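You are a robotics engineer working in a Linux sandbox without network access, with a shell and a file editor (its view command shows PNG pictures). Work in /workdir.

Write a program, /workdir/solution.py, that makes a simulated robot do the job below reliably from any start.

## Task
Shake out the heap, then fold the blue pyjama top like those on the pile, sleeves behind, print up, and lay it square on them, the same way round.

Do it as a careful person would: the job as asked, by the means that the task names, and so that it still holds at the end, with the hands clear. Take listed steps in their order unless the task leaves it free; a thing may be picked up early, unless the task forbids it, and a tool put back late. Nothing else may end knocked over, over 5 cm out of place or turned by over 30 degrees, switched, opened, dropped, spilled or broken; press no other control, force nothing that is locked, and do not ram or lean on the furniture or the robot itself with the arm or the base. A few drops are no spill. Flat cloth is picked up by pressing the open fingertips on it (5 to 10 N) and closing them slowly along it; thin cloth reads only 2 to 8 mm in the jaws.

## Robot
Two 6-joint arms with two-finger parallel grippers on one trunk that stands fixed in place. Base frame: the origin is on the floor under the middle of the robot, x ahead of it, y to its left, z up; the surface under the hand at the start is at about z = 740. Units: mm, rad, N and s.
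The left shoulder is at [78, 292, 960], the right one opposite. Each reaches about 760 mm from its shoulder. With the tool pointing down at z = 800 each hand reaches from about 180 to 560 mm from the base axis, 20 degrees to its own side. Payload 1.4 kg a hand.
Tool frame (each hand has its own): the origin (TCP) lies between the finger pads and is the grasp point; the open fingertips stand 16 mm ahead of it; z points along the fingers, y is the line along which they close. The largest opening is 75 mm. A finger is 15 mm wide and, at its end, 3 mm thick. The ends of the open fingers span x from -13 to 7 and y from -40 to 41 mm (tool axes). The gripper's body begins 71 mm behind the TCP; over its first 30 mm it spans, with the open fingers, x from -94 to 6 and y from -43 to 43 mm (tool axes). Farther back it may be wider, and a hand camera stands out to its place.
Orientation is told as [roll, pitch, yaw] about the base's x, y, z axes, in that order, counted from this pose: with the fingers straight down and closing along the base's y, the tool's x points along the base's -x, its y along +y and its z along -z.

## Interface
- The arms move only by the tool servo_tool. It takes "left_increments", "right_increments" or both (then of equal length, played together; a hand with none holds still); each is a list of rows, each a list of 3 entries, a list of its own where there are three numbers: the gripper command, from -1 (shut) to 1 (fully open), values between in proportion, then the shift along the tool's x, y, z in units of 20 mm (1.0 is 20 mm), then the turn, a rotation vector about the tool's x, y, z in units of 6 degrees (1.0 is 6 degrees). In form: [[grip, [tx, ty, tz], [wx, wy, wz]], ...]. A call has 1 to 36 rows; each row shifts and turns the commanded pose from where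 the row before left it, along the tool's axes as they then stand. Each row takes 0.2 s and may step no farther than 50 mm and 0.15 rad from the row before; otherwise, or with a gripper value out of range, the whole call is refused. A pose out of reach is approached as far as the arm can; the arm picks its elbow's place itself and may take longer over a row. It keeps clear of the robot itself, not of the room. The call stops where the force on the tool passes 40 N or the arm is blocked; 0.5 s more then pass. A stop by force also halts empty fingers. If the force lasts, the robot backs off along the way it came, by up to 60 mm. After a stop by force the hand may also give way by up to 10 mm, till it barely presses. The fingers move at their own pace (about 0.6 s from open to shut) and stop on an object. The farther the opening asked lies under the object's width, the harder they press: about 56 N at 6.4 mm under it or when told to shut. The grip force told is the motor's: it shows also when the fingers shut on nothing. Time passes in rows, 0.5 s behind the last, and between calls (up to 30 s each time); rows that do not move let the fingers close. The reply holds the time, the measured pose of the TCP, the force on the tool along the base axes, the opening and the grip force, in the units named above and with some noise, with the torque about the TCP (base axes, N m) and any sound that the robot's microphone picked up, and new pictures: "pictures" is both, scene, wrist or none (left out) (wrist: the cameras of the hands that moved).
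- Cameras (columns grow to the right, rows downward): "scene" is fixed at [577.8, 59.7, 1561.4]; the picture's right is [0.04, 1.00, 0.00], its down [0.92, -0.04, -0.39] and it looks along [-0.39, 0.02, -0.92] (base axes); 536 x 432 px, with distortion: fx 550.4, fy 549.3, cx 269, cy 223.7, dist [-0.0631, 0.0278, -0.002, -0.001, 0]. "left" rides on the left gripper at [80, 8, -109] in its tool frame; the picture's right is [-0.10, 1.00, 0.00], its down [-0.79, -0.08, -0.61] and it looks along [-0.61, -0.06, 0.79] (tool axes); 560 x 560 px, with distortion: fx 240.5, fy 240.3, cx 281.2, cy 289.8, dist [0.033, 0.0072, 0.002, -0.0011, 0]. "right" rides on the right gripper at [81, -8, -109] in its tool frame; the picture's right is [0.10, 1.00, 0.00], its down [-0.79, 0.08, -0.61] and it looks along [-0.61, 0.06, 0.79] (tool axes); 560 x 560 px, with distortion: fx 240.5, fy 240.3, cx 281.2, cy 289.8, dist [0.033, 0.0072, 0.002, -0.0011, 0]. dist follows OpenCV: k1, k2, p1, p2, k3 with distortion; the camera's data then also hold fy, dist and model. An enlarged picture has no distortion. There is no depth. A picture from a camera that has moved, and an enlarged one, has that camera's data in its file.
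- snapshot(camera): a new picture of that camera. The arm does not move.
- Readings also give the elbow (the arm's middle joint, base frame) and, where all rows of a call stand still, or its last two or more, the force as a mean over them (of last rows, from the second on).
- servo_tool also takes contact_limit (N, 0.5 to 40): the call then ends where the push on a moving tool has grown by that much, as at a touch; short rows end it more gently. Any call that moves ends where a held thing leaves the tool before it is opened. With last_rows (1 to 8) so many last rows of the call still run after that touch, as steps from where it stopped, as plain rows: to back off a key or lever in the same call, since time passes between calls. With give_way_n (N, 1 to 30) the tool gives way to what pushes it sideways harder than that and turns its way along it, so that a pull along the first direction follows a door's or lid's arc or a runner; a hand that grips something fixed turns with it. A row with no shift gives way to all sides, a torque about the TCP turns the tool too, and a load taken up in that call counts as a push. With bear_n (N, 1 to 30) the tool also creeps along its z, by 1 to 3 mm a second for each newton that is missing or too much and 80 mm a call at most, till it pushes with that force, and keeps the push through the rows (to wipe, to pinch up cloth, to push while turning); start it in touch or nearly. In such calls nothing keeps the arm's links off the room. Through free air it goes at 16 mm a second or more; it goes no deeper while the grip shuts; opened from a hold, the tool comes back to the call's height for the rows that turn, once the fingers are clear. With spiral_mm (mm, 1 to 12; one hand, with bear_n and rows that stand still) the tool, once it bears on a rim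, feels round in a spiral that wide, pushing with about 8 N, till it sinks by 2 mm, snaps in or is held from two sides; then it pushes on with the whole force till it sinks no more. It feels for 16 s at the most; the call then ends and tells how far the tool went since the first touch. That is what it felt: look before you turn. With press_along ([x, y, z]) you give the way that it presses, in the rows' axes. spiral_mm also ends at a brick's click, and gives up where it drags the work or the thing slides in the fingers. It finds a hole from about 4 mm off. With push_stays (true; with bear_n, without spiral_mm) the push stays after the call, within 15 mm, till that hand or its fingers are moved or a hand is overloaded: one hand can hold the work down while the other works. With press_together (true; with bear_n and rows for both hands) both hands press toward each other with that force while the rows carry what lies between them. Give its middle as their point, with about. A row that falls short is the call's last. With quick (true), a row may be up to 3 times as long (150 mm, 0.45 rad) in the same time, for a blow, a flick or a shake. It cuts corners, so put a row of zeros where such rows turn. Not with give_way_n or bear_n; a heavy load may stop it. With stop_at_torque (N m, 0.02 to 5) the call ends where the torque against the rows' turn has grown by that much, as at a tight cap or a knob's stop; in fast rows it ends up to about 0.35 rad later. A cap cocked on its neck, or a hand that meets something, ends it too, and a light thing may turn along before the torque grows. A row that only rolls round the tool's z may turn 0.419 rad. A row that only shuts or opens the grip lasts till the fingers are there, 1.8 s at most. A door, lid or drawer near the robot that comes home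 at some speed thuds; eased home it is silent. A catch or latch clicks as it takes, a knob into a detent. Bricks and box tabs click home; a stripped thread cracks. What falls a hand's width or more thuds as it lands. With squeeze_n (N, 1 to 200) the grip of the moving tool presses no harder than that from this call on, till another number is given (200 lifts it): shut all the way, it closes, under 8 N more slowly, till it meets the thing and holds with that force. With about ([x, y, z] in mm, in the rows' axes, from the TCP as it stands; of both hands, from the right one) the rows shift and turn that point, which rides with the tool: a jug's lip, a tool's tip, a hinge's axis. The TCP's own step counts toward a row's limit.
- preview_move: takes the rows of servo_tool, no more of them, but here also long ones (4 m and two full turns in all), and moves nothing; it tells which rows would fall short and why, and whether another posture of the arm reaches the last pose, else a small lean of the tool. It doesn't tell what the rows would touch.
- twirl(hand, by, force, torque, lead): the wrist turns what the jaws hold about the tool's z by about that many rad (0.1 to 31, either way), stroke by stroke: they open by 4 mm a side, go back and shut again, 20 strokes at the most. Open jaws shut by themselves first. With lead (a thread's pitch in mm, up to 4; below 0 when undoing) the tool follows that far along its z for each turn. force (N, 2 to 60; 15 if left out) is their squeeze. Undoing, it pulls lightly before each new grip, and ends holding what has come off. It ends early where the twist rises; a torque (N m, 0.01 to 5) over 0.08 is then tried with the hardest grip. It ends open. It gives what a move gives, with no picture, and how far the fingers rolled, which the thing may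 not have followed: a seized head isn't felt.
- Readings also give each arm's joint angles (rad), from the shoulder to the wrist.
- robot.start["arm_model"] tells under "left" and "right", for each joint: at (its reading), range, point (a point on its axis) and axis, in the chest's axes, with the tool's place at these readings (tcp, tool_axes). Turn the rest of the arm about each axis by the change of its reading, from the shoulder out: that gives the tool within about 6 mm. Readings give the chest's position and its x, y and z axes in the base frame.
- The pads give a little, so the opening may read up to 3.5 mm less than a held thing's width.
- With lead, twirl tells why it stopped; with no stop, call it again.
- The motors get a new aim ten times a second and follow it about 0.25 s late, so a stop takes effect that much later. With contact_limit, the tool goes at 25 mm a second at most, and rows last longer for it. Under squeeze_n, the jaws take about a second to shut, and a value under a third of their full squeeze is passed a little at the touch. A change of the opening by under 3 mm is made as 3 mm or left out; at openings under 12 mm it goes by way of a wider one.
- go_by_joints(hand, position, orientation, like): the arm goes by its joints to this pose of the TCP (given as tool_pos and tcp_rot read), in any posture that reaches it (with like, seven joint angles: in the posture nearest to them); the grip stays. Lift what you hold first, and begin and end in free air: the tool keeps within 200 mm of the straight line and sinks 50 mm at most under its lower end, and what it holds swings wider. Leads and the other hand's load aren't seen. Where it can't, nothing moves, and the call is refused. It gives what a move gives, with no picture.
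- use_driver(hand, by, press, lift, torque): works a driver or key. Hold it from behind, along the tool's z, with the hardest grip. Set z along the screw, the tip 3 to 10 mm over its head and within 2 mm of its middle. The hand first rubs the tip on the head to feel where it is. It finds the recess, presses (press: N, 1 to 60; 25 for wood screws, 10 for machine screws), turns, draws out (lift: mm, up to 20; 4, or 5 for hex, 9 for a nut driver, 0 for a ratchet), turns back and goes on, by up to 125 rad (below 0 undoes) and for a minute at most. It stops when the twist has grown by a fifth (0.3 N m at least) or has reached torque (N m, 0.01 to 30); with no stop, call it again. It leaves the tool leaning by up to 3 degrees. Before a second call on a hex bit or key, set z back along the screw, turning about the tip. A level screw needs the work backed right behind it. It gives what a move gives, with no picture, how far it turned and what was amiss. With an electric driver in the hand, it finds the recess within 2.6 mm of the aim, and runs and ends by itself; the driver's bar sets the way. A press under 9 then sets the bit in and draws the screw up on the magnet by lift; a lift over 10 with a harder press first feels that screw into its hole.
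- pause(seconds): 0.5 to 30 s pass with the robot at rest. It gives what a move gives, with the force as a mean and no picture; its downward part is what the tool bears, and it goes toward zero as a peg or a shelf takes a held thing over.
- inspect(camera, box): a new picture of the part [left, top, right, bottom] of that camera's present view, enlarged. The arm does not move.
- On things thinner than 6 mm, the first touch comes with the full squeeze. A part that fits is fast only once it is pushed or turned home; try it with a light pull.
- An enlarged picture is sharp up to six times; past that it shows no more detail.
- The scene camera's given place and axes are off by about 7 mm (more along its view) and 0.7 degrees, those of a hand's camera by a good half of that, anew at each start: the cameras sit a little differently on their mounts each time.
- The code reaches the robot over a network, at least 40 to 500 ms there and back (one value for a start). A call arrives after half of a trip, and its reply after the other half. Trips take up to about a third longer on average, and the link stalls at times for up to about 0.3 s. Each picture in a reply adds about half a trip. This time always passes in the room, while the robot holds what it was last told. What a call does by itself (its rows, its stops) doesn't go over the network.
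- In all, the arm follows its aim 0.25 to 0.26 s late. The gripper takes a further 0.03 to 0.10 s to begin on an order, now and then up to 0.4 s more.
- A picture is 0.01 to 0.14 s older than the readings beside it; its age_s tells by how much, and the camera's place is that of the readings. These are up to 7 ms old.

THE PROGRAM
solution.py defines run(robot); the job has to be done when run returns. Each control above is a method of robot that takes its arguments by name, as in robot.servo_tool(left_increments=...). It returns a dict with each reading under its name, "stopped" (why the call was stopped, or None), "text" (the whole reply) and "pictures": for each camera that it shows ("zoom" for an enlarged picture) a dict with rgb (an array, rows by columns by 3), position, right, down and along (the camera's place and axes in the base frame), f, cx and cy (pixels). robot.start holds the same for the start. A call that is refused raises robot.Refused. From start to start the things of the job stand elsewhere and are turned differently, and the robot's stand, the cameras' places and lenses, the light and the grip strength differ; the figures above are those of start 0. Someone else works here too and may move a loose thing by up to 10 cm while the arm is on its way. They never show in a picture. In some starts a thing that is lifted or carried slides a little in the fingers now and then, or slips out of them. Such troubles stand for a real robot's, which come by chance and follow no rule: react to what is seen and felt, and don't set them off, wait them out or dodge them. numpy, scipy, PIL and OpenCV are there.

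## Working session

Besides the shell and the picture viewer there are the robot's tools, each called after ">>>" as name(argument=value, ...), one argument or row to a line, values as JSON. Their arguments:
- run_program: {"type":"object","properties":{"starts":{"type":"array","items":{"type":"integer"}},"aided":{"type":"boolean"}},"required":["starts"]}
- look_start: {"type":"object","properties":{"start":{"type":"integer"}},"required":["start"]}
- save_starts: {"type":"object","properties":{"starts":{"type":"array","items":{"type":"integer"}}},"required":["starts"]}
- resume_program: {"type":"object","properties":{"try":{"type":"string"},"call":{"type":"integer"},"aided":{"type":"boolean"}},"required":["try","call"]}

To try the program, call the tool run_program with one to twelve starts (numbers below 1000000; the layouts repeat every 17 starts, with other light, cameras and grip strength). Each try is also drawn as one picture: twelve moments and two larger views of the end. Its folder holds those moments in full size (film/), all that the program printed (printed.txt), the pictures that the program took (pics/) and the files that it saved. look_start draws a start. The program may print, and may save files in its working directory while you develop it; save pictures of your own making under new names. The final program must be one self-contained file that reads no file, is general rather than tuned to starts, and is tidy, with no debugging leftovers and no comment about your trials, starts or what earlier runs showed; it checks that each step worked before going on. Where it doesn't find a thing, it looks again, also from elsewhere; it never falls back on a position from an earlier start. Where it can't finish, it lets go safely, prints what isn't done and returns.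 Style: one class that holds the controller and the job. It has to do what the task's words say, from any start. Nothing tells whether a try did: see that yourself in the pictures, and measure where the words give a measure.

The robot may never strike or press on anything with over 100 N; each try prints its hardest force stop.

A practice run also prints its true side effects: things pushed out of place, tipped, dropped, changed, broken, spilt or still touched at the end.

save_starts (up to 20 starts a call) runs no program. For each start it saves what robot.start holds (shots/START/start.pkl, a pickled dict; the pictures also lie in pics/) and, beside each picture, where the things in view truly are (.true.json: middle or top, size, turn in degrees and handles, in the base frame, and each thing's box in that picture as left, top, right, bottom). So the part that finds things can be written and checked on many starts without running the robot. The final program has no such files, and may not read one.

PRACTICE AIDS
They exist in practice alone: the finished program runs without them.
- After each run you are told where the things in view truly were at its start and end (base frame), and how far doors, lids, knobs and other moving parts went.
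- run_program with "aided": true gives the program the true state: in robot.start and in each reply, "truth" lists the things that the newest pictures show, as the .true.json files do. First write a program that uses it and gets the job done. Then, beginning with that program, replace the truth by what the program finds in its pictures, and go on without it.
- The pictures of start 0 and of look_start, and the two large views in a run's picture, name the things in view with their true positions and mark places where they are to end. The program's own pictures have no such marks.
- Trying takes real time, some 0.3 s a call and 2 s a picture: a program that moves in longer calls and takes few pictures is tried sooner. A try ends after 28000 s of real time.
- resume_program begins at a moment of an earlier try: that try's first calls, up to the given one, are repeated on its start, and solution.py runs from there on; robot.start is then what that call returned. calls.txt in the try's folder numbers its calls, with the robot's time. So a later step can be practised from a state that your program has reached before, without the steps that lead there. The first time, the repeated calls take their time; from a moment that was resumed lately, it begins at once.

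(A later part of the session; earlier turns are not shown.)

```bash
cd /workdir && sed -n 57,112p runs/030_start16/log.txt | cut -c1-330
```

```text
SETBACK an arm was stopped
t 123.2 real 580  | l [402  85 787] e[ 7 -5  2] F[ 1 -1  3] g2.7 | r [ 402 -200  787] e[0 1 8] F[-1  0  1] g2.9
t 124.3 real 591  | l [402  85 787] e[ 3 -2 -2] F[0 0 1] g39.7 | r [ 402 -200  787] e[-1  1  8] F[ 1 -1  2] g39.9
t 125.5 real 600  | l [402  85 897] e[ -2   1 -16] F[-2  2 -3] g39.7 | r [ 402 -200  899] e[-9 -2 -7] F[-1 -1 -3] g39.9
t 129.3 real 607  | l [ 318  102 1110] e[  4  -4 -13] F[ 2 -2  0] g39.7 | r [ 295 -176 1110] e[-4  7 -5] F[ 1  2 -1] g39.9
cuffs [[458.0, 148.0], [480.0, -242.0]]
t 133.4 real 613  | l [456 134 880] e[-3  0 -4] F[-2  0  2] g29.6 | r [ 488 -234  880] e[-11  -2   5] F[-5 -1  0] g29.8
shift left [9. 8.] [6.4 5.7] 0.94
shift right [-1. -3.] [-0.5 -2.4] 0.97
t 136.0 real 616  | l [461 138 782] e[ 0  0 -1] F[-1 -1  2] g29.6 | r [ 487 -237  782] e[-4  1 10] F[0 0 2] g29.8
t 137.4 real 625  | l [461 138 748] e[ 1 -1  9] F[0 0 7] g29.6 | r [ 490 -238  748] e[-3  0 12] F[1 1 3] g29.8
t 139.7 real 640  | l [461 138 740] e[ 7 -5 16] F[-2  0  8] g3.2 | r [ 490 -238  742] e[-2  0 16] F[0 0 7] g1.7
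t 141.0 real 648  | l [461 138 860] e[ -1  -2 -14] F[-2  0 -2] g3.2 | r [ 490 -238  862] e[-10   0  -7] F[-5 -2 -3] g1.7
t 143.6 real 662  | l [ 481  121 1017] e[ -3   2 -19] F[-3  0 -3] g3.2 | r [ 489 -235 1016] e[-9  5 -6] F[5 0 2] g1.7
t 145.0 real 670  | l [ 469  156 1107] e[  3 -11 -16] F[-2 -2 -4] g3.2 | r [ 479 -271 1106] e[-7 10 -9] F[-2  2 -3] g1.7
t 146.1 real 675  | l [ 469  176 1107] e[  1 -18 -10] F[ 4 -4  4] g3.2 | r [ 479 -291 1106] e[-6 20 -8] F[ 2  3 -1] g1.7
t 147.6 real 683  | l [ 469  176 1107] e[  3 -19  -1] F[-4 -1 -4] g3.2 | r [ 479 -291 1106] e[-4 19  0] F[-8  3 -8] g1.7
t 150.1 real 695  | l [ 685  168 1102] e[ -7 -11  -5] F[-2 -1  0] g3.2 | r [ 695 -274 1102] e[-14  14  -1] F[-11   1  -5] g1.7
t 153.7 real 721  | l [381 159 771] e[ 7 -9 -1] F[-3  2  1] g3.2 | r [ 391 -277  771] e[2 9 6] F[1 2 3] g1.7
t 154.8 real 729  | l [381 159 771] e[ 5 -7  0] F[-2  1  2] g30.2 | r [ 391 -277  771] e[-2  2  5] F[-2  0  0] g29.8
t 155.9 real 736  | l [380 159 843] e[ -3  -1 -11] F[ 3 -2 -2] g30.2 | r [ 390 -277  842] e[-10   1  -2] F[-2  0 -3] g29.8
t 158.5 real 739  | l [ 294  109 1110] e[  4  -5 -12] F[ 0  1 -3] g30.2 | r [ 268 -183 1110] e[-4  6 -6] F[ 0 -1 -3] g29.8
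hem [[621.0, 199.0], [629.0, -100.0]] 298
t 163.6 real 746  | l [652 137 828] e[ 0  5 -4] F[0 1 1] g30.2 | r [ 664 -144  827] e[-10  -4   5] F[-2  0  0] g32.9
shift left [9. 9.] [10.5  6.1] 0.84
shift right [ 1. -7.] [ 3.3 -3.1] 0.97
t 165.7 real 749  | l [657 153 780] e[2 4 2] F[0 1 2] g30.2 | r [ 661 -157  779] e[-5 -1 14] F[0 0 1] g32.9
t 167.8 real 760  | l [656 150 746] e[6 5 5] F[-1  0  2] g33.1 | r [ 665 -157  745] e[-3  0 15] F[2 0 0] g29.8
t 170.1 real 775  | l [656 150 721] e[10  8  7] F[-2  1  2] g0.0 | r [ 665 -157  730] e[ 7  4 28] F[-6 -1  5] g4.4
missed ['left']
t 171.2 real 782  | l [656 150 721] e[ 9 10  3] F[1 0 0] g31.9
t 172.7 real 792  | l [662 143 827] e[  2   7 -21] F[ 3  0 -2] g39.9
t 174.2 real 801  | l [657 153 780] e[-1  2 -7] F[-8  0  0] g39.9
t 175.7 real 809  | l [657 152 746] e[ 5  1 12] F[-7  1  4] g39.9
t 177.4 real 817  | l [657 152 728] e[ 2  2 -4] F[-2  0  0] g0.0
missed ['left']
t 178.4 real 822  | l [657 152 728] e[ 9  8 -2] F[2 1 0] g31.9
t 179.9 real 830  | l [662 143 827] e[ -4   8 -24] F[-2  0 -3] g48.1
t 181.4 real 837  | l [657 153 780] e[-1  3 -3] F[-7  0  1] g48.1
t 182.9 real 843  | l [658 151 746] e[ 5  2 12] F[-8  0  4] g48.1
t 184.6 real 849  | l [658 151 728] e[ 5  1 10] F[-2  0  2] g0.0
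missed ['left']
t 185.6 real 853  | l [658 151 728] e[9 5 5] F[ 5 -1  1] g31.9
SETBACK a pinch finds no cloth
t 186.6 real 857  | l [658 151 728] e[11  8  4] F[11  0 -1] g39.7
t 187.8 real 864  | l [657 151 860] e[  1   9 -19] F[ 3  0 -1] g39.9
t 190.9 real 882  | l [ 290  300 1090] e[ 4 -3  0] F[ 2 -2  3] g39.9
t 195.8 real 917  | r [ 403 -201  787] e[-2  5  5] F[3 0 1] g4.4
t 196.8 real 922  | r [ 403 -201  787] e[-3  4  5] F[0 1 2] g40.5
t 198.1 real 925  | r [ 404 -201  898] e[-11   0  -5] F[ 1  0 -3] g40.5
t 200.2 real 929  | l [ 318  102 1110] e[ 0 -1 -6] F[-3  3 -4] g39.9 | r [ 295 -176 1110] e[-5  8 -4] F[ 1  0 -2] g40.5
cuffs [[592.0, 62.0], [470.0, -334.0]]
t 204.0 real 934  | l [578  49 880] e[-5 -1 -8] F[-4  2  0] g29.8 | r [ 481 -328  880] e[-14   3   0] F[-4  1  0] g30.4
shift left [15.  7.] [0. 0.] 0.72
shift right [ -3. -10.] [-1.2 -9. ] 0.93
t 206.6 real 938  | l [571  46 782] e[-2  2 -2] F[-12   7   0] g29.8 | r [ 478 -338  782] e[-5  1  9] F[0 0 2] g30.4
```

```bash
cd /workdir && sed -n '122,$p' runs/030_start9/log.txt | grep -vE "^t .*real [0-9]+  \| r \[[^|]*$" | cut -c1-260 | tail -75
```

```text
t 284.2 real 1000  | l [532 -61 756] e[ 9  2 22] F[-7  4  4] g0.0
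t 285.2 real 1001  | l [534 -85 756] e[14  3 24] F[ 6 -2  4] g0.0
t 286.4 real 1003  | l [ 536 -110  756] e[14  0 25] F[0 1 4] g0.0
t 287.1 real 1003  | l [ 534 -109  756] e[16 -2 25] F[ 5 -3  5] g0.0
heights [0, 1, 2, 5, 7, 9, 11, 13, 14, 14]
t 288.8 real 1005  | l [543 -88 881] e[  0   0 -14] F[-4  3 -2] g0.0
t 292.4 real 1007  | l [ 290  300 1090] e[ 6 -2  0] F[2 1 2] g74.5
pile score 0.85 644
PILE right true [ 668. -153.] 32.0 seen [-24.3   7.3] -1 green [-8.   6.1] -12.0
pile at [ 641.9 -164.7] 32 off [ -7.6 134.5] -17
push to right [ 760.6 -248.2] 57
heights [0, 3, 3, 4, 2, 2, 0, 3, 2]
pile score 0.81 658
PILE right true [ 781. -229.] 59.0 seen [-21.4   9.9] -1 green [-2.7  0.7] -12.0
pile at [ 762.4 -247.5] 60 off [  7.  -10.9] 10
t 317.9 real 1035  | l [ 287  201 1110] e[ 1  1 -3] F[-2  1 -3] g74.5 | r [ 327  -72 1110] e[ 3  4 -3] F[-2 -3 -4] g75.1
cuffs [[529.0, 401.0], [677.0, 207.0]]
t 324.1 real 1041  | l [671 234 878] e[1 2 6] F[-12  -1  -1] g29.9
shift left [21.  1.] [0. 0.] 0.77
t 326.2 real 1045  | l [664 243 781] e[2 1 9] F[-5  0  2] g29.9
t 327.6 real 1052  | l [663 242 747] e[ 6  2 16] F[-2  0  3] g29.9
t 333.6 real 1085  | l [663 242 733] e[13 -2 28] F[-4 -1  6] g3.2
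t 336.5 real 1098  | l [557  79 771] e[ 7 -1  9] F[0 0 1] g3.2
t 337.5 real 1102  | l [557  79 771] e[ 5 -1  7] F[-6  4  0] g26.3
t 338.7 real 1107  | l [556  79 884] e[  3   2 -11] F[ 6 -2 -1] g26.3
t 341.6 real 1110  | l [ 343  302 1110] e[ 6 -1 -2] F[1 0 1] g26.3 | r [ 341   12 1110] e[2 0 3] F[-7 -6 -8] g75.1
cuffs [[511.0, 349.0], [569.0, 49.0]]
t 345.3 real 1115  | l [510 335 880] e[-1 -2  2] F[-6  0 -1] g30.2 | r [571  53 879] e[-2  1  8] F[-5 -2  0] g29.9
shift left [-3.  5.] [-3.4  4.5] 0.93
shift right [-2.  7.] [-3.5  4.7] 0.93
t 347.7 real 1119  | l [506 338 782] e[ 4 -2  8] F[0 0 1] g30.2 | r [562  50 781] e[2 2 7] F[-7 -5  1] g29.9
t 349.1 real 1126  | l [503 339 748] e[ 8 -2 13] F[0 0 3] g30.2 | r [561  49 747] e[ 6  6 17] F[0 0 3] g29.9
t 351.5 real 1139  | l [503 339 742] e[11 -3 17] F[-4  0  5] g4.0 | r [561  49 734] e[11 10 27] F[0 0 5] g1.3
t 352.8 real 1147  | l [503 339 862] e[ 0 -5 -8] F[-1  0 -3] g4.0 | r [561  49 854] e[  0   0 -11] F[-6 -2 -2] g1.3
t 355.6 real 1161  | l [ 504  278 1017] e[-1  1 -7] F[ 9 -1  3] g4.0 | r [ 467  -77 1016] e[ 3  6 -5] F[3 1 0] g1.3
t 357.1 real 1167  | l [ 496  314 1107] e[ -2 -16   3] F[ 0 -5  1] g4.0 | r [ 452 -111 1106] e[ 2 24 -7] F[-4  2 -6] g1.3
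t 358.5 real 1176  | l [ 496  314 1107] e[ -2 -17   2] F[-6 -4 -5] g4.0 | r [ 452 -111 1106] e[-1 22  6] F[-6  0 -4] g1.3
t 361.0 real 1187  | l [ 709  277 1101] e[-6 -7 -1] F[-1 -1 -1] g4.0 | r [ 669 -120 1102] e[-5 16  3] F[7 6 3] g1.3
t 364.4 real 1204  | l [407 306 771] e[  8 -11   5] F[ 3 -3  1] g4.0 | r [367 -84 771] e[13 14  8] F[1 2 2] g1.3
t 365.4 real 1209  | l [407 306 771] e[ 5 -5  4] F[ 0 -1  1] g29.9 | r [367 -84 771] e[ 8 10  7] F[0 0 2] g30.2
t 366.4 real 1212  | l [406 305 842] e[ 3  0 -5] F[ 2  0 -2] g29.9 | r [366 -85 842] e[ 3  3 -3] F[ 1  3 -1] g30.2
t 368.8 real 1216  | l [ 259  209 1110] e[ 4  0 -3] F[ 2  0 -1] g29.9 | r [ 304  -76 1110] e[ 2  2 -6] F[-1 -1 -4] g30.2
hem [[582.0, 239.0], [687.0, -28.0]] 286
SETBACK the top cannot be reached as it lies
t 371.4 real 1219  | l [ 259  209 1110] e[ 3  1 -2] F[1 0 0] g40.0
t 372.2 real 1219  | l [ 259  209 1111] e[ 4  1 -3] F[ 0 -1 -2] g40.0
t 373.8 real 1220  | l [ 290  300 1090] e[-2  0  2] F[0 0 1] g40.0
t 378.6 real 1223  | l [ 290  300 1090] e[-2  0  2] F[ 0 -2  1] g40.0
pile score 0.82 662
PILE right true [ 781. -229.] 59.0 seen [-19.1  12.5] 0 green [-2.7  0.7] -12.0
pile at [ 762.4 -247.5] 60 off [  7.  -10.9] 10
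t 386.0 real 1232  | l [ 287  201 1110] e[ 2  1 -2] F[-2  0 -3] g40.0 | r [ 327  -72 1110] e[ 4  3 -2] F[2 1 2] g40.1
cuffs [[736.0, 61.0], [334.0, 109.0]]
t 388.2 real 1234  | l [ 290  300 1090] e[ 1  0 -1] F[ 3 -1  2] g40.0
SETBACK the top cannot be reached as it lies
t 389.2 real 1234  | l [ 290  300 1090] e[ 1  0 -1] F[ 3 -1  2] g40.0
t 390.0 real 1235  | l [ 290  300 1091] e[ 1  0 -2] F[ 0 -1  1] g40.0
t 391.0 real 1235  | l [ 290  300 1090] e[ 0  0 -2] F[2 0 2] g40.0
t 395.7 real 1238  | l [ 290  300 1090] e[ 0  0 -2] F[2 0 2] g40.0
pile score 0.81 642
PILE right true [ 781. -229.] 59.0 seen [-18.6  11.7] -1 green [-2.7  0.7] -12.0
pile at [ 762.4 -247.5] 60 off [  7.  -10.9] 10
t 403.2 real 1247  | l [ 287  201 1110] e[ 2  1 -1] F[-1  2 -4] g40.0 | r [ 327  -72 1110] e[ 1  3 -2] F[4 3 5] g40.1
cuffs [[735.0, 59.0], [335.0, 111.0]]
t 405.8 real 1249  | l [ 290  300 1090] e[ 0 -1 -1] F[ 1 -1  2] g40.0
SETBACK the top cannot be reached as it lies
t 406.6 real 1250  | l [ 290  300 1090] e[ 0 -1 -1] F[ 2 -1  2] g40.0
t 407.4 real 1250  | l [ 290  300 1091] e[ 0 -1 -2] F[ 1 -1  2] g40.0
t 408.4 real 1251  | l [ 290  300 1090] e[ 0 -1 -1] F[ 1 -2  3] g40.0
t 413.2 real 1253  | l [ 290  300 1090] e[ 0 -1 -1] F[ 1 -1  1] g40.0
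pile score 0.82 663
PILE right true [ 781. -229.] 59.0 seen [-20.2  12.5] 0 green [-2.7  0.7] -12.0
pile at [ 762.4 -247.5] 60 off [  7.  -10.9] 10
t 420.4 real 1261  | l [ 287  201 1110] e[ 2  0 -2] F[-2  1 -4] g40.0 | r [ 327  -72 1110] e[ 2  5 -2] F[3 2 3] g40.1
EXC Unfinished('the top is not folded') [('run', 1418), ('work', 1362)]
```

```bash
cd /workdir && ls dev && wc -l dev/*.py && cat dev/a_geom.py dev/b_arm.py
```

```text
a_geom.py
b_arm.py
base.py
c_eye.py
d_map.py
e_hand.py
exp10.py
exp11.py
exp12.py
exp13.py
exp14.py
exp15.py
f_room.py
fake.py
fitcal.py
fitcal2.py
fitcal3.py
fitgap.py
g_pile.py
h_job.py
kin.py
manh.py
mk.sh
off.py
probe3.py
push1.py
sfm.py
show.py
st.py
stage.py
vis.py
z_dev.py
   242 dev/a_geom.py
   182 dev/b_arm.py
   189 dev/base.py
   164 dev/c_eye.py
    95 dev/d_map.py
   130 dev/e_hand.py
     5 dev/exp10.py
     7 dev/exp11.py
    19 dev/exp12.py
     4 dev/exp13.py
    14 dev/exp14.py
     8 dev/exp15.py
   155 dev/f_room.py
    57 dev/fake.py
    54 dev/fitcal.py
    26 dev/fitcal2.py
    45 dev/fitcal3.py
    41 dev/fitgap.py
   192 dev/g_pile.py
   205 dev/h_job.py
    48 dev/kin.py
    58 dev/manh.py
    22 dev/off.py
    31 dev/probe3.py
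    24 dev/push1.py
    38 dev/sfm.py
     9 dev/show.py
    21 dev/st.py
    19 dev/stage.py
    30 dev/vis.py
    55 dev/z_dev.py
  2189 total
"""Shakes out a crumpled pyjama top, folds it and lays it on the pile of folded ones.

Units are mm, degrees and N, in the robot's base frame. A pose is (position, rotation matrix) of a
hand's TCP. On the garment, s runs from the collar to the hem and t across it from its middle.
"""
import itertools
from collections import namedtuple

import cv2
import numpy as np
from scipy import ndimage
from scipy.optimize import least_squares
from scipy.spatial.transform import Rotation

HANDS = ("left", "right")
TABLE_Z = 740.0
PILE_Z = 782.0
PILE_HALF = np.array([114.5, 94.5])
PILE_GYRATION = 77.0  # of its friction on the table
PUSH_LEAN, PUSH_Z, PUSH_STEP, PUSH_GAIN, PUSH_GRIP = 6, 750.5, 16, 0.4, 0.77
PUSH_EFFORT = {"left": 2.5, "right": 1.0}
MOON = np.array([165.0, -10.0])  # (s, t) of the middle of the print's moon
# The print as discs (s and t from there, radius): the moon, the bite out of it, and the stars.
PRINT_DISCS = [(-8.8, 11.2, 39.8), (-24.1, 30.3, 33.1), (-27, 37, 8), (-32, -46, 5), (10, 67, 5), (38, -31, 5), (42, 41, 5)]
# Poses (radius, azimuth, z, tilt, spin) of the left and right hand from which the room is first seen.
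SURVEY = [((330, 8, 1030, 12, 30), (330, -10, 1030, 12, -30)), ((380, -35, 1060, 23, -30), (320, -55, 1060, 15, 30)),
          ((220, -25, 1110, 32), (220, 25, 1110, 32))]
# Ways (s, height, tilt) along which the hands lay the top down: by its cuffs, by its hem, and by its middle.
CUFF_LAY = [(660, 350, 60), (640, 295, 55), (545, 185, 40), (430, 75, 20), (345, 15, 5)]
HEM_LAY = [(715, 455, 70), (690, 415, 65), (600, 320, 55), (500, 215, 45), (400, 110, 30), (312, 14, 10)]
HALF_LAY = [(290, 250, 35), (260, 205, 35), (150, 140, 35), (50, 55, 35), (10, 12, 40)]
PILE_LAY = [(-67, 311, 30), (8, 256, 35), (106, 202, 45), (79, 198, 45), (33, 132, 40), (-9, 80, 40), (-51, 36, 45), (-79, 14, 45)]
LINE_GAP, LINE_FORCE, HALF_TWIST = 4.0, 8.0, 12
CUFF_INSETS, CUFF_CLOSING, CUFF_OPENING, CUFF_SPIN, CUFF_REACH = [(-10, 0), (12, -12)], 48, 30, 30, 645
HEM_INSET, HEM_CLOSING, HEM_OPENING, HEM_TAUT = (4, 20), 0, 32, 10
HALF_LENGTH, MID_SKEW, MID_INSET, MID_OPENING, MID_TAUT = 221, -1.0, 20, 44, 15
SIDE_FOLD, SHOULDER_INSET, FOLD_INSET, LINE_OPENING, LINE_TAUT, LAY_FORWARD, OFFSET_GAIN = 86, 20, 18, 44, 15, 18, 0.65
UP = np.array([0.0, 0.0, 1.0])
FINGERS_DOWN = np.diag([-1.0, 1.0, -1.0])
FINGERTIPS = np.array([-3.0, 0.0, 16.0])
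FINGER_SLANTS = np.array([[22.0, 12.0], [22.0, -12.0], [0.0, 15.0], [0.0, -15.0]])  # of the shut fingers' edges, about y and x
OPEN_TIP = np.array([5.1, 39.6, 16.0])
CAMERA = np.array([80.0, 0.0, -109.0])
WRIST_TO_TCP = np.array([44.0, 0.0, 166.3])
ARM_BASE = {"left": np.array([60.0, 300.0, 960.0]), "right": np.array([60.0, -300.0, 960.0])}
SHOULDER, UPPER_ARM, FOREARM, FOREARM_BEND, WRIST = 20.0, 264.0, 252.24, 0.24018, 73.9
JOINT_MIN = np.array([-2.58, -1.535, 0.6, -1.535, 0.035, -2.059])
JOINT_MAX = np.array([2.58, 2.059, 3.054, 1.535, 3.106, 2.059])
JOINT_LAG = np.array([4.5, 15, 12, 12, 9.5, 8.3]) / 1000  # how far friction makes a joint trail its command
JOINT_SAG = np.array([0, -2, 7, -1, 0, 0]) / 1000
ARM_STIFFNESS = 65000.0  # N/mm downward, times the square of the reach
PLATFORM = np.array([262.0, 494.0, 935.0])
# Spheres that wrap an arm: link (upper arm, forearm, wrist, tool), x and z on it, radius, and how far the centre
# stays from the platform and from the table.
SPHERE_LINK, SPHERE_X, SPHERE_Z, SPHERE_RADIUS, PLATFORM_GAP, TABLE_GAP = np.array([
    [0, 190, 0, 40, 0, 0], [0, 266, 0, 55, 0, 0], [1, 68, 43, 52, 50, 50], [1, 122, 34, 38, 50, 50],
    [1, 184, 12, 33, 45, 50], [1, 256, 0, 42, 50, 60], [2, 0, -78, 38, 22, 60], [2, 50, -82, 35, 22, 40],
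    [2, 90, -88, 29, 22, 40], [3, -44, -130, 42, 22, 60], [3, -44, -90, 52, 22, 55], [3, -28, -55, 42, 22, 38],
    [3, -10, -25, 26, 22, 15], [3, 0, 0, 20, 22, -99], [3, 25, -115, 18, 22, 25], [3, 80, -109, 22, 22, 26]]).T


def turn(axis, degrees):
    """Rotation matrix about the x (0), y (1) or z (2) axis."""
    c, s = np.cos(np.radians(degrees)), np.sin(np.radians(degrees))
    i, j = (axis + 1) % 3, (axis + 2) % 3
    matrix = np.eye(3)
    matrix[i, i], matrix[i, j], matrix[j, i], matrix[j, j] = c, -s, s, c
    return matrix


def from_rotvec(vector):
    return Rotation.from_rotvec(vector).as_matrix()


def to_rotvec(matrix):
    return Rotation.from_matrix(matrix).as_rotvec()


def unit(degrees):
    return np.stack([np.cos(np.radians(degrees)), np.sin(np.radians(degrees))], axis=-1)


def bearing(vector):
    return np.degrees(np.arctan2(np.asarray(vector)[..., 1], np.asarray(vector)[..., 0]))


def wrap(degrees, period=360.0):
    return (degrees + period / 2) % period - period / 2


def at_height(xy, z):
    return np.array([xy[0], xy[1], z], float)


def attitude(heading, tilt, spin=0.0):
    """Fingers that lean by tilt toward the heading; at no spin they close across the heading."""
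    return turn(2, heading) @ turn(1, -tilt) @ turn(2, spin) @ FINGERS_DOWN


def joints_for(hand, pose):
    """Joint angles (rad) that give a pose; where the arm is too short, the elbow's lies far beyond its range."""
    position, rotation = pose[:2]
    wrist = position - rotation @ WRIST_TO_TCP - ARM_BASE[hand]
    pan = np.arctan2(wrist[1], wrist[0])
    into_plane = turn(2, -np.degrees(pan))
    fingers, wrist = into_plane @ rotation[:, 2], into_plane @ wrist
    side, pitch = np.arcsin(np.clip(fingers[1], -1, 1)), np.arctan2(fingers[0], -fingers[2])
    u, v = wrist[0] - SHOULDER - WRIST * np.sin(pitch), wrist[2] + WRIST * np.cos(pitch)
    span = np.hypot(u, v)
    cosine = (UPPER_ARM ** 2 + span ** 2 - FOREARM ** 2) / (2 * UPPER_ARM * span)
    upper = np.arctan2(v, u) + np.arccos(np.clip(cosine, -1, 1))
    fore = np.arctan2(v - UPPER_ARM * np.sin(upper), u - UPPER_ARM * np.cos(upper)) - FOREARM_BEND
    lacking = max(span - UPPER_ARM - FOREARM, 0) / 50
    roll = (turn(1, -np.degrees(pitch)) @ turn(0, np.degrees(side))).T @ into_plane @ rotation @ FINGERS_DOWN
    return np.array([pan, np.pi / 2 - upper, upper - fore - lacking, np.pi / 2 + fore - pitch, np.pi / 2 + side,
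                     np.arctan2(roll[1, 0], roll[0, 0])])


def pose_for(hand, joints):
    upper = np.pi / 2 - joints[1]
    fore = upper - joints[2] + FOREARM_BEND
    pitch = np.pi - joints[1] - joints[2] - joints[3]
    wrist = np.array([SHOULDER + UPPER_ARM * np.cos(upper) + FOREARM * np.cos(fore) + WRIST * np.sin(pitch), 0.0,
                      UPPER_ARM * np.sin(upper) + FOREARM * np.sin(fore) - WRIST * np.cos(pitch)])
    pan = turn(2, np.degrees(joints[0]))
    rotation = (pan @ turn(1, -np.degrees(pitch)) @ turn(0, np.degrees(joints[4]) - 90)
                @ turn(2, np.degrees(joints[5])) @ FINGERS_DOWN)
    return ARM_BASE[hand] + pan @ wrist + rotation @ WRIST_TO_TCP, rotation


def spheres(hand, pose, joints):
    """Centres of the spheres that wrap an arm."""
    upper = np.pi / 2 - joints[1]
    slopes = np.exp(1j * np.array([upper, upper - joints[2] + FOREARM_BEND, np.pi - joints[1:4].sum()]))
    starts = SHOULDER + np.cumsum([0, UPPER_ARM * slopes[0], FOREARM * slopes[1]])
    on_arm = SPHERE_LINK < 3
    link = SPHERE_LINK[on_arm]
    flat = starts[link] + slopes[link] * (SPHERE_X + 1j * SPHERE_Z)[on_arm]
    arm = ARM_BASE[hand] + np.array([flat.real * np.cos(joints[0]), flat.real * np.sin(joints[0]), flat.imag]).T
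    return np.vstack([arm, pose[0] + np.array([SPHERE_X, SPHERE_Z]).T[~on_arm] @ pose[1][:, ::2].T])


def sphere_gaps(left, right):
    return np.linalg.norm(left[:, None] - right, axis=2) - SPHERE_RADIUS[:, None] - SPHERE_RADIUS


def gap_between(poses):
    """The free space between the two arms at {hand: pose}."""
    return float(sphere_gaps(*(spheres(hand, poses[hand], joints_for(hand, poses[hand])) for hand in HANDS)).min())


def tips_of(pose):
    return pose[0] + pose[1] @ FINGERTIPS


def on_tips(point, rotation):
    """The pose whose lowest fingertip edge is at a point."""
    return np.array(point, float) - rotation @ FINGERTIPS + UP * 9 * abs(rotation[2, 0]), rotation


def raised(pose, height):
    return pose[0] + UP * height, pose[1]


def backed(pose, distance):
    return pose[0] - distance * pose[1][:, 2], pose[1]


def azimuth(hand, point):
    return bearing(np.asarray(point)[..., :2] - ARM_BASE[hand][:2])


def radial_pose(hand, radius, azimuth, z, tilt, spin=0.0):
    return at_height(ARM_BASE[hand][:2] + radius * unit(azimuth), z), attitude(azimuth, tilt, spin)


def off_platform(xy):
    """How far points lie beside the robot's platform, seen from above."""
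    beyond = np.abs(xy) - PLATFORM[:2]
    return np.linalg.norm(np.maximum(beyond, 0), axis=-1) + np.minimum(beyond.max(axis=-1), 0)


def print_pattern():
    """Weights, on cells of 2 mm round the moon's middle, of where the print lies."""
    cells = np.moveaxis(np.mgrid[-80:81:2, -80:81:2], 0, -1)
    outer, inner, *stars = (np.clip((radius - np.linalg.norm(cells - (s, t), axis=2)) / 3 + 0.5, 0, 1)
                            for s, t, radius in PRINT_DISCS)
    pattern = np.maximum(outer - inner, 0) + 1.5 * sum(stars)
    return (pattern / pattern.sum()).astype(np.float32)


def box_pattern(half):
    """Weights, on cells of 2 mm, of a rectangle's rim: positive inside its edges and negative outside."""
    outside = (np.abs(np.moveaxis(np.mgrid[-180:181:2, -180:181:2], 0, -1)) - half).max(axis=2)
    pattern = -np.tanh(outside / 3) * (np.abs(outside) < 26)
    return (pattern / np.abs(pattern).sum()).astype(np.float32)


Outline = namedtuple("Outline", "grid mask z views")  # the cells at height z that the top covers in some views


class Unfinished(Exception):
    """The job cannot go on; the message tells why."""


class Setback(Exception):
    """A step did not work, and the top has to be spread out anew; the message tells why."""


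class Frame:
    """Plane coordinates (s, t) with their origin and the heading of s in the base frame, and a grid on them."""

    def __init__(self, origin, heading, s_range=(-400, 400), t_range=(-400, 400), cell=2.0):
        self.origin, self.heading, self.cell = np.array(origin[:2], float), heading, cell
        self.s, self.t = np.arange(*s_range, cell), np.arange(*t_range, cell)
        self.shape = len(self.s), len(self.t)

    def xy(self, s, t):
        return self.origin + np.multiply.outer(s, unit(self.heading)) + np.multiply.outer(t, unit(self.heading + 90))

    def st(self, xy):
        return (np.asarray(xy)[..., :2] - self.origin) @ np.array([unit(self.heading), unit(self.heading + 90)]).T

    def moved(self, s, t, degrees=0.0):
        return Frame(self.xy(s, t), self.heading + degrees)

    def offset_of(self, other):
        """How far another frame lies from this one, and by how many degrees it is turned."""
        return np.linalg.norm(other.origin - self.origin), abs(wrap(other.heading - self.heading))

    def grid(self, s_range, t_range, cell=2.0):
        return Frame(self.origin, self.heading, s_range, t_range, cell)

    def points(self, z):
        return np.dstack([self.xy(*np.meshgrid(self.s, self.t, indexing="ij")), np.full(self.shape, z)])

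    def cells(self, mask):
        """The (s, t) of a mask's cells."""
        return np.c_[self.s[rows], self.t[columns]]




class TopFolder:
    """The controller of both arms and their cameras, and the folding job."""

    def __init__(self, robot):
        self.robot = robot
        self.reply = robot.start
        self.wrist_error = {hand: np.zeros(6) for hand in HANDS}
        self.mount_error = {hand: np.zeros(3) for hand in HANDS}
        self.seat_error = {hand: np.zeros(3) for hand in HANDS}
        self.opening = {hand: float(self.reply[hand + "_finger_gap"]) for hand in HANDS}
        self.sent = {hand: self.read_pose(hand) for hand in HANDS}
        self.white, self.print_offsets = {}, {}
        self.room_yaw = None
        self.table = None
        self.home = self.pile = self.pushes_home = None
        self.spread_at = self.halve_at = self.pile_at = None

    # ------------------------------------------------------------------ postures

    def read_pose(self, hand):
        rotation = Rotation.from_euler("xyz", self.reply[hand + "_tcp_rot"]).as_matrix() @ FINGERS_DOWN
        return np.array(self.reply[hand + "_tool_pos"], float), rotation

    def shifted(self, hand, pose, sign):
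        """Turns a pose as read into the true one (sign 1), or a true one into its reading (sign -1)."""
        joints = joints_for(hand, pose)
        return pose_for(hand, joints + sign * self.wrist_error[hand]) if joints[2] > FOREARM_BEND else pose[:2]

    def pose(self, hand):
        return self.shifted(hand, self.read_pose(hand), 1)

    def aim(self, hand):
        return self.shifted(hand, self.sent[hand], 1)

    def strains(self, poses, floor=TABLE_Z):
        """By how much poses (about mm) pass the margins kept from the joints' ends, the platform and the table.

        The second result tells how far the two arms come inside the margin between them.
        """
        own, centres = [], {}
        for hand, pose in poses.items():
            joints = joints_for(hand, pose)
            centres[hand] = spheres(hand, pose, joints)
            joints = joints - self.wrist_error[hand]
            beyond = np.abs(centres[hand][:, :2]) - PLATFORM[:2]
            clear = np.sqrt((np.maximum(beyond, 0) ** 2).sum(axis=1) + (centres[hand][:, 2] - PLATFORM[2]) ** 2)
            clear += 0.6 * np.clip(beyond.max(axis=1), -60, 0)
            own += [(0.1 - np.minimum(joints - JOINT_MIN, JOINT_MAX - joints)) * 120, PLATFORM_GAP - clear,
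                    TABLE_GAP + floor - centres[hand][:, 2]]
        mutual = 45 - sphere_gaps(centres["left"], centres["right"]).min(axis=1) if len(poses) == 2 else np.zeros(1)
        return np.maximum(np.concatenate(own), 0), np.maximum(mutual, 0)

    def arranged(self, points, wishes, guesses=None, twist=15.0, lean=25.0, level=1.0, floor=TABLE_Z, rises=(0,)):
        """Poses with the fingertips at points that fit the arms, turned as near to the wished rotations as can be.

        twist and lean tell by how many degrees they may readily differ; level, how far (sine) the closing line may
        slope. Gives the cost and the poses; the cost is infinite where they do not fit.
        """
        hands, guesses = list(points), guesses or wishes

        def poses_of(values):
            return {hand: on_tips(points[hand], from_rotvec(values[3 * index:][:3]) @ guesses[hand])
                    for index, hand in enumerate(hands)}

        def misfit(values):
            poses = poses_of(values)
            parts = [values / 1.2]
            for rise in rises:
                own, mutual = self.strains({hand: raised(pose, rise) for hand, pose in poses.items()}, floor)
                parts += [own, mutual / 8]
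            for hand, (_, rotation) in poses.items():
                turned = wrap(bearing(rotation[:, 1]) - bearing(wishes[hand][:, 1]))
                parts += [[turned / twist, rotation[2, 1] / level], (rotation - wishes[hand])[:, 2] / np.radians(lean)]
            return np.concatenate(parts)

        fit = least_squares(misfit, np.zeros(3 * len(hands)), x_scale=0.3, ftol=1e-3, xtol=1e-3, max_nfev=40)
        poses = poses_of(fit.x)
        own, mutual = self.strains(poses, floor)
        return (fit.cost if own.max() < 7 and mutual.max() < 38 else np.inf), poses

    def fitted(self, points, wishes, guesses=None, twist=15.0):
        """As arranged, but the hands turn farther from the wished rotations where nothing else fits."""
        for slack, start in ((1, guesses), (3, guesses), (3, {hand: attitude(azimuth(hand, points[hand]), 15) for hand in points})):
            cost, poses = self.arranged(points, wishes, start, twist * slack, 25 * slack)
            if np.isfinite(cost):
                return poses
        raise Unfinished("a place is out of the arms' reach")

    def eased(self, hand, pose):
        """The pose, leant and turned as far as the arm needs to fit."""
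        if self.strains({hand: pose})[0].max() < 7:
            return pose
        return self.fitted({hand: tips_of(pose) - UP * 9 * abs(pose[1][2, 0])}, {hand: pose[1]})[hand]

    # ------------------------------------------------------------------ moves

    def play(self, paths, **options):
        """Plays lists of (position, rotation, opening), one entry a row; tells whether all of it was done."""
        count = len(next(iter(paths.values())))
        if count > 36:
            return (self.play({hand: path[:count // 2] for hand, path in paths.items()}, **options)
                    and self.play({hand: path[count // 2:] for hand, path in paths.items()}, **options))
        ends, rows = {}, {}
        for hand, path in paths.items():
            position, rotation = self.sent[hand]
            rows[hand + "_increments"] = steps = []
            for entry in path:
                next_position, next_rotation = self.shifted(hand, entry, -1)
                steps.append([float(np.clip(entry[2] / 37.5 - 1, -1, 1)),
                              (rotation.T @ (next_position - position) / 20).tolist(),
                              (to_rotvec(rotation.T @ next_rotation) / np.radians(6)).tolist()])
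                position, rotation = next_position, next_rotation
            ends[hand] = position, rotation
        self.reply = self.robot.servo_tool(**rows, **options)
        done = not self.reply["stopped"] and "out of reach" not in self.reply["text"]
        for hand, path in paths.items():
            self.sent[hand] = ends[hand] if done else self.read_pose(hand)
            self.opening[hand] = path[-1][2]
        return done

    @staticmethod
    def between(hand, start, end, count, by_joints):
        shares = np.arange(1, count + 1) / count
        if by_joints:
            first, last = joints_for(hand, start), joints_for(hand, end)
            return [pose_for(hand, first + (last - first) * share) for share in shares]
        twist = to_rotvec(start[1].T @ end[1])
        return [(start[0] + (end[0] - start[0]) * share, start[1] @ from_rotvec(twist * share)) for share in shares]

    def rows_through(self, ways, step, by_joints=False, max_turn=0.135):
        """Cuts equally long lists of poses into rows that the hands can play together."""
        paths = {hand: [] for hand in ways}
        here = {hand: self.aim(hand) for hand in ways}
        for index in range(len(next(iter(ways.values())))):
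            count = 1
            while True:
                legs = {hand: self.between(hand, here[hand], ways[hand][index], count, by_joints) for hand in ways}
                need = max(max(np.linalg.norm(b[0] - a[0]) / step, np.linalg.norm(to_rotvec(a[1].T @ b[1])) / max_turn)
                           for hand, leg in legs.items() for a, b in zip([here[hand]] + leg, leg))
                if need <= 1:
                    break
                if count > 100:
                    raise Unfinished("there is no smooth way to a pose")
                count = max(count + 1, int(count * need))
            for hand, leg in legs.items():
                paths[hand] += [pose + (self.opening[hand],) for pose in leg]
                here[hand] = leg[-1]
        return paths

    def move(self, ways, step=45.0, by_joints=False, settle=0, **options):
        """Moves hands through poses ({hand: pose or list of poses}), then rests for some rows."""
        ways = {hand: [self.eased(hand, pose) for pose in (way if isinstance(way, list) else [way])]
                for hand, way in ways.items()}
        paths = self.rows_through(ways, step, by_joints, 0.4 if options.get("quick") else 0.135)
        return self.play({hand: path + path[-1:] * settle for hand, path in paths.items()}, **options)

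    def least_gap(self, paths):
        """The least free space between the arms along paths; a hand that has none stands still."""
        count = len(next(iter(paths.values())))
        return min(gap_between({hand: paths[hand][row] if hand in paths else self.aim(hand) for hand in HANDS})
                   for row in range(count))

    def travel(self, poses, **options):
        """Moves free hands to poses by their joints: together, or one after the other where that is safer."""
        ways = {hand: [self.eased(hand, pose)] for hand, pose in poses.items()}
        if len(poses) == 2:
            plans = [ways] + [{hand: (way if hand == first else [self.aim(hand)]) + way for hand, way in ways.items()}
                              for first in HANDS]
            ways = max(plans, key=lambda plan: min(self.least_gap(self.rows_through(plan, 45, True)), 45) // 5)
        return self.move(ways, by_joints=True, settle=1, **options)

    def jaws(self, hands, opening):
        return self.play({hand: [self.aim(hand) + (opening,)] for hand in hands})

    def holds(self, hand):
        return self.opening[hand] == 0 and 0.7 < self.reply[hand + "_finger_gap"] < 20

    def park(self, hand):
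        self.travel({hand: radial_pose(hand, 230, 0, 1090, 25)})
```

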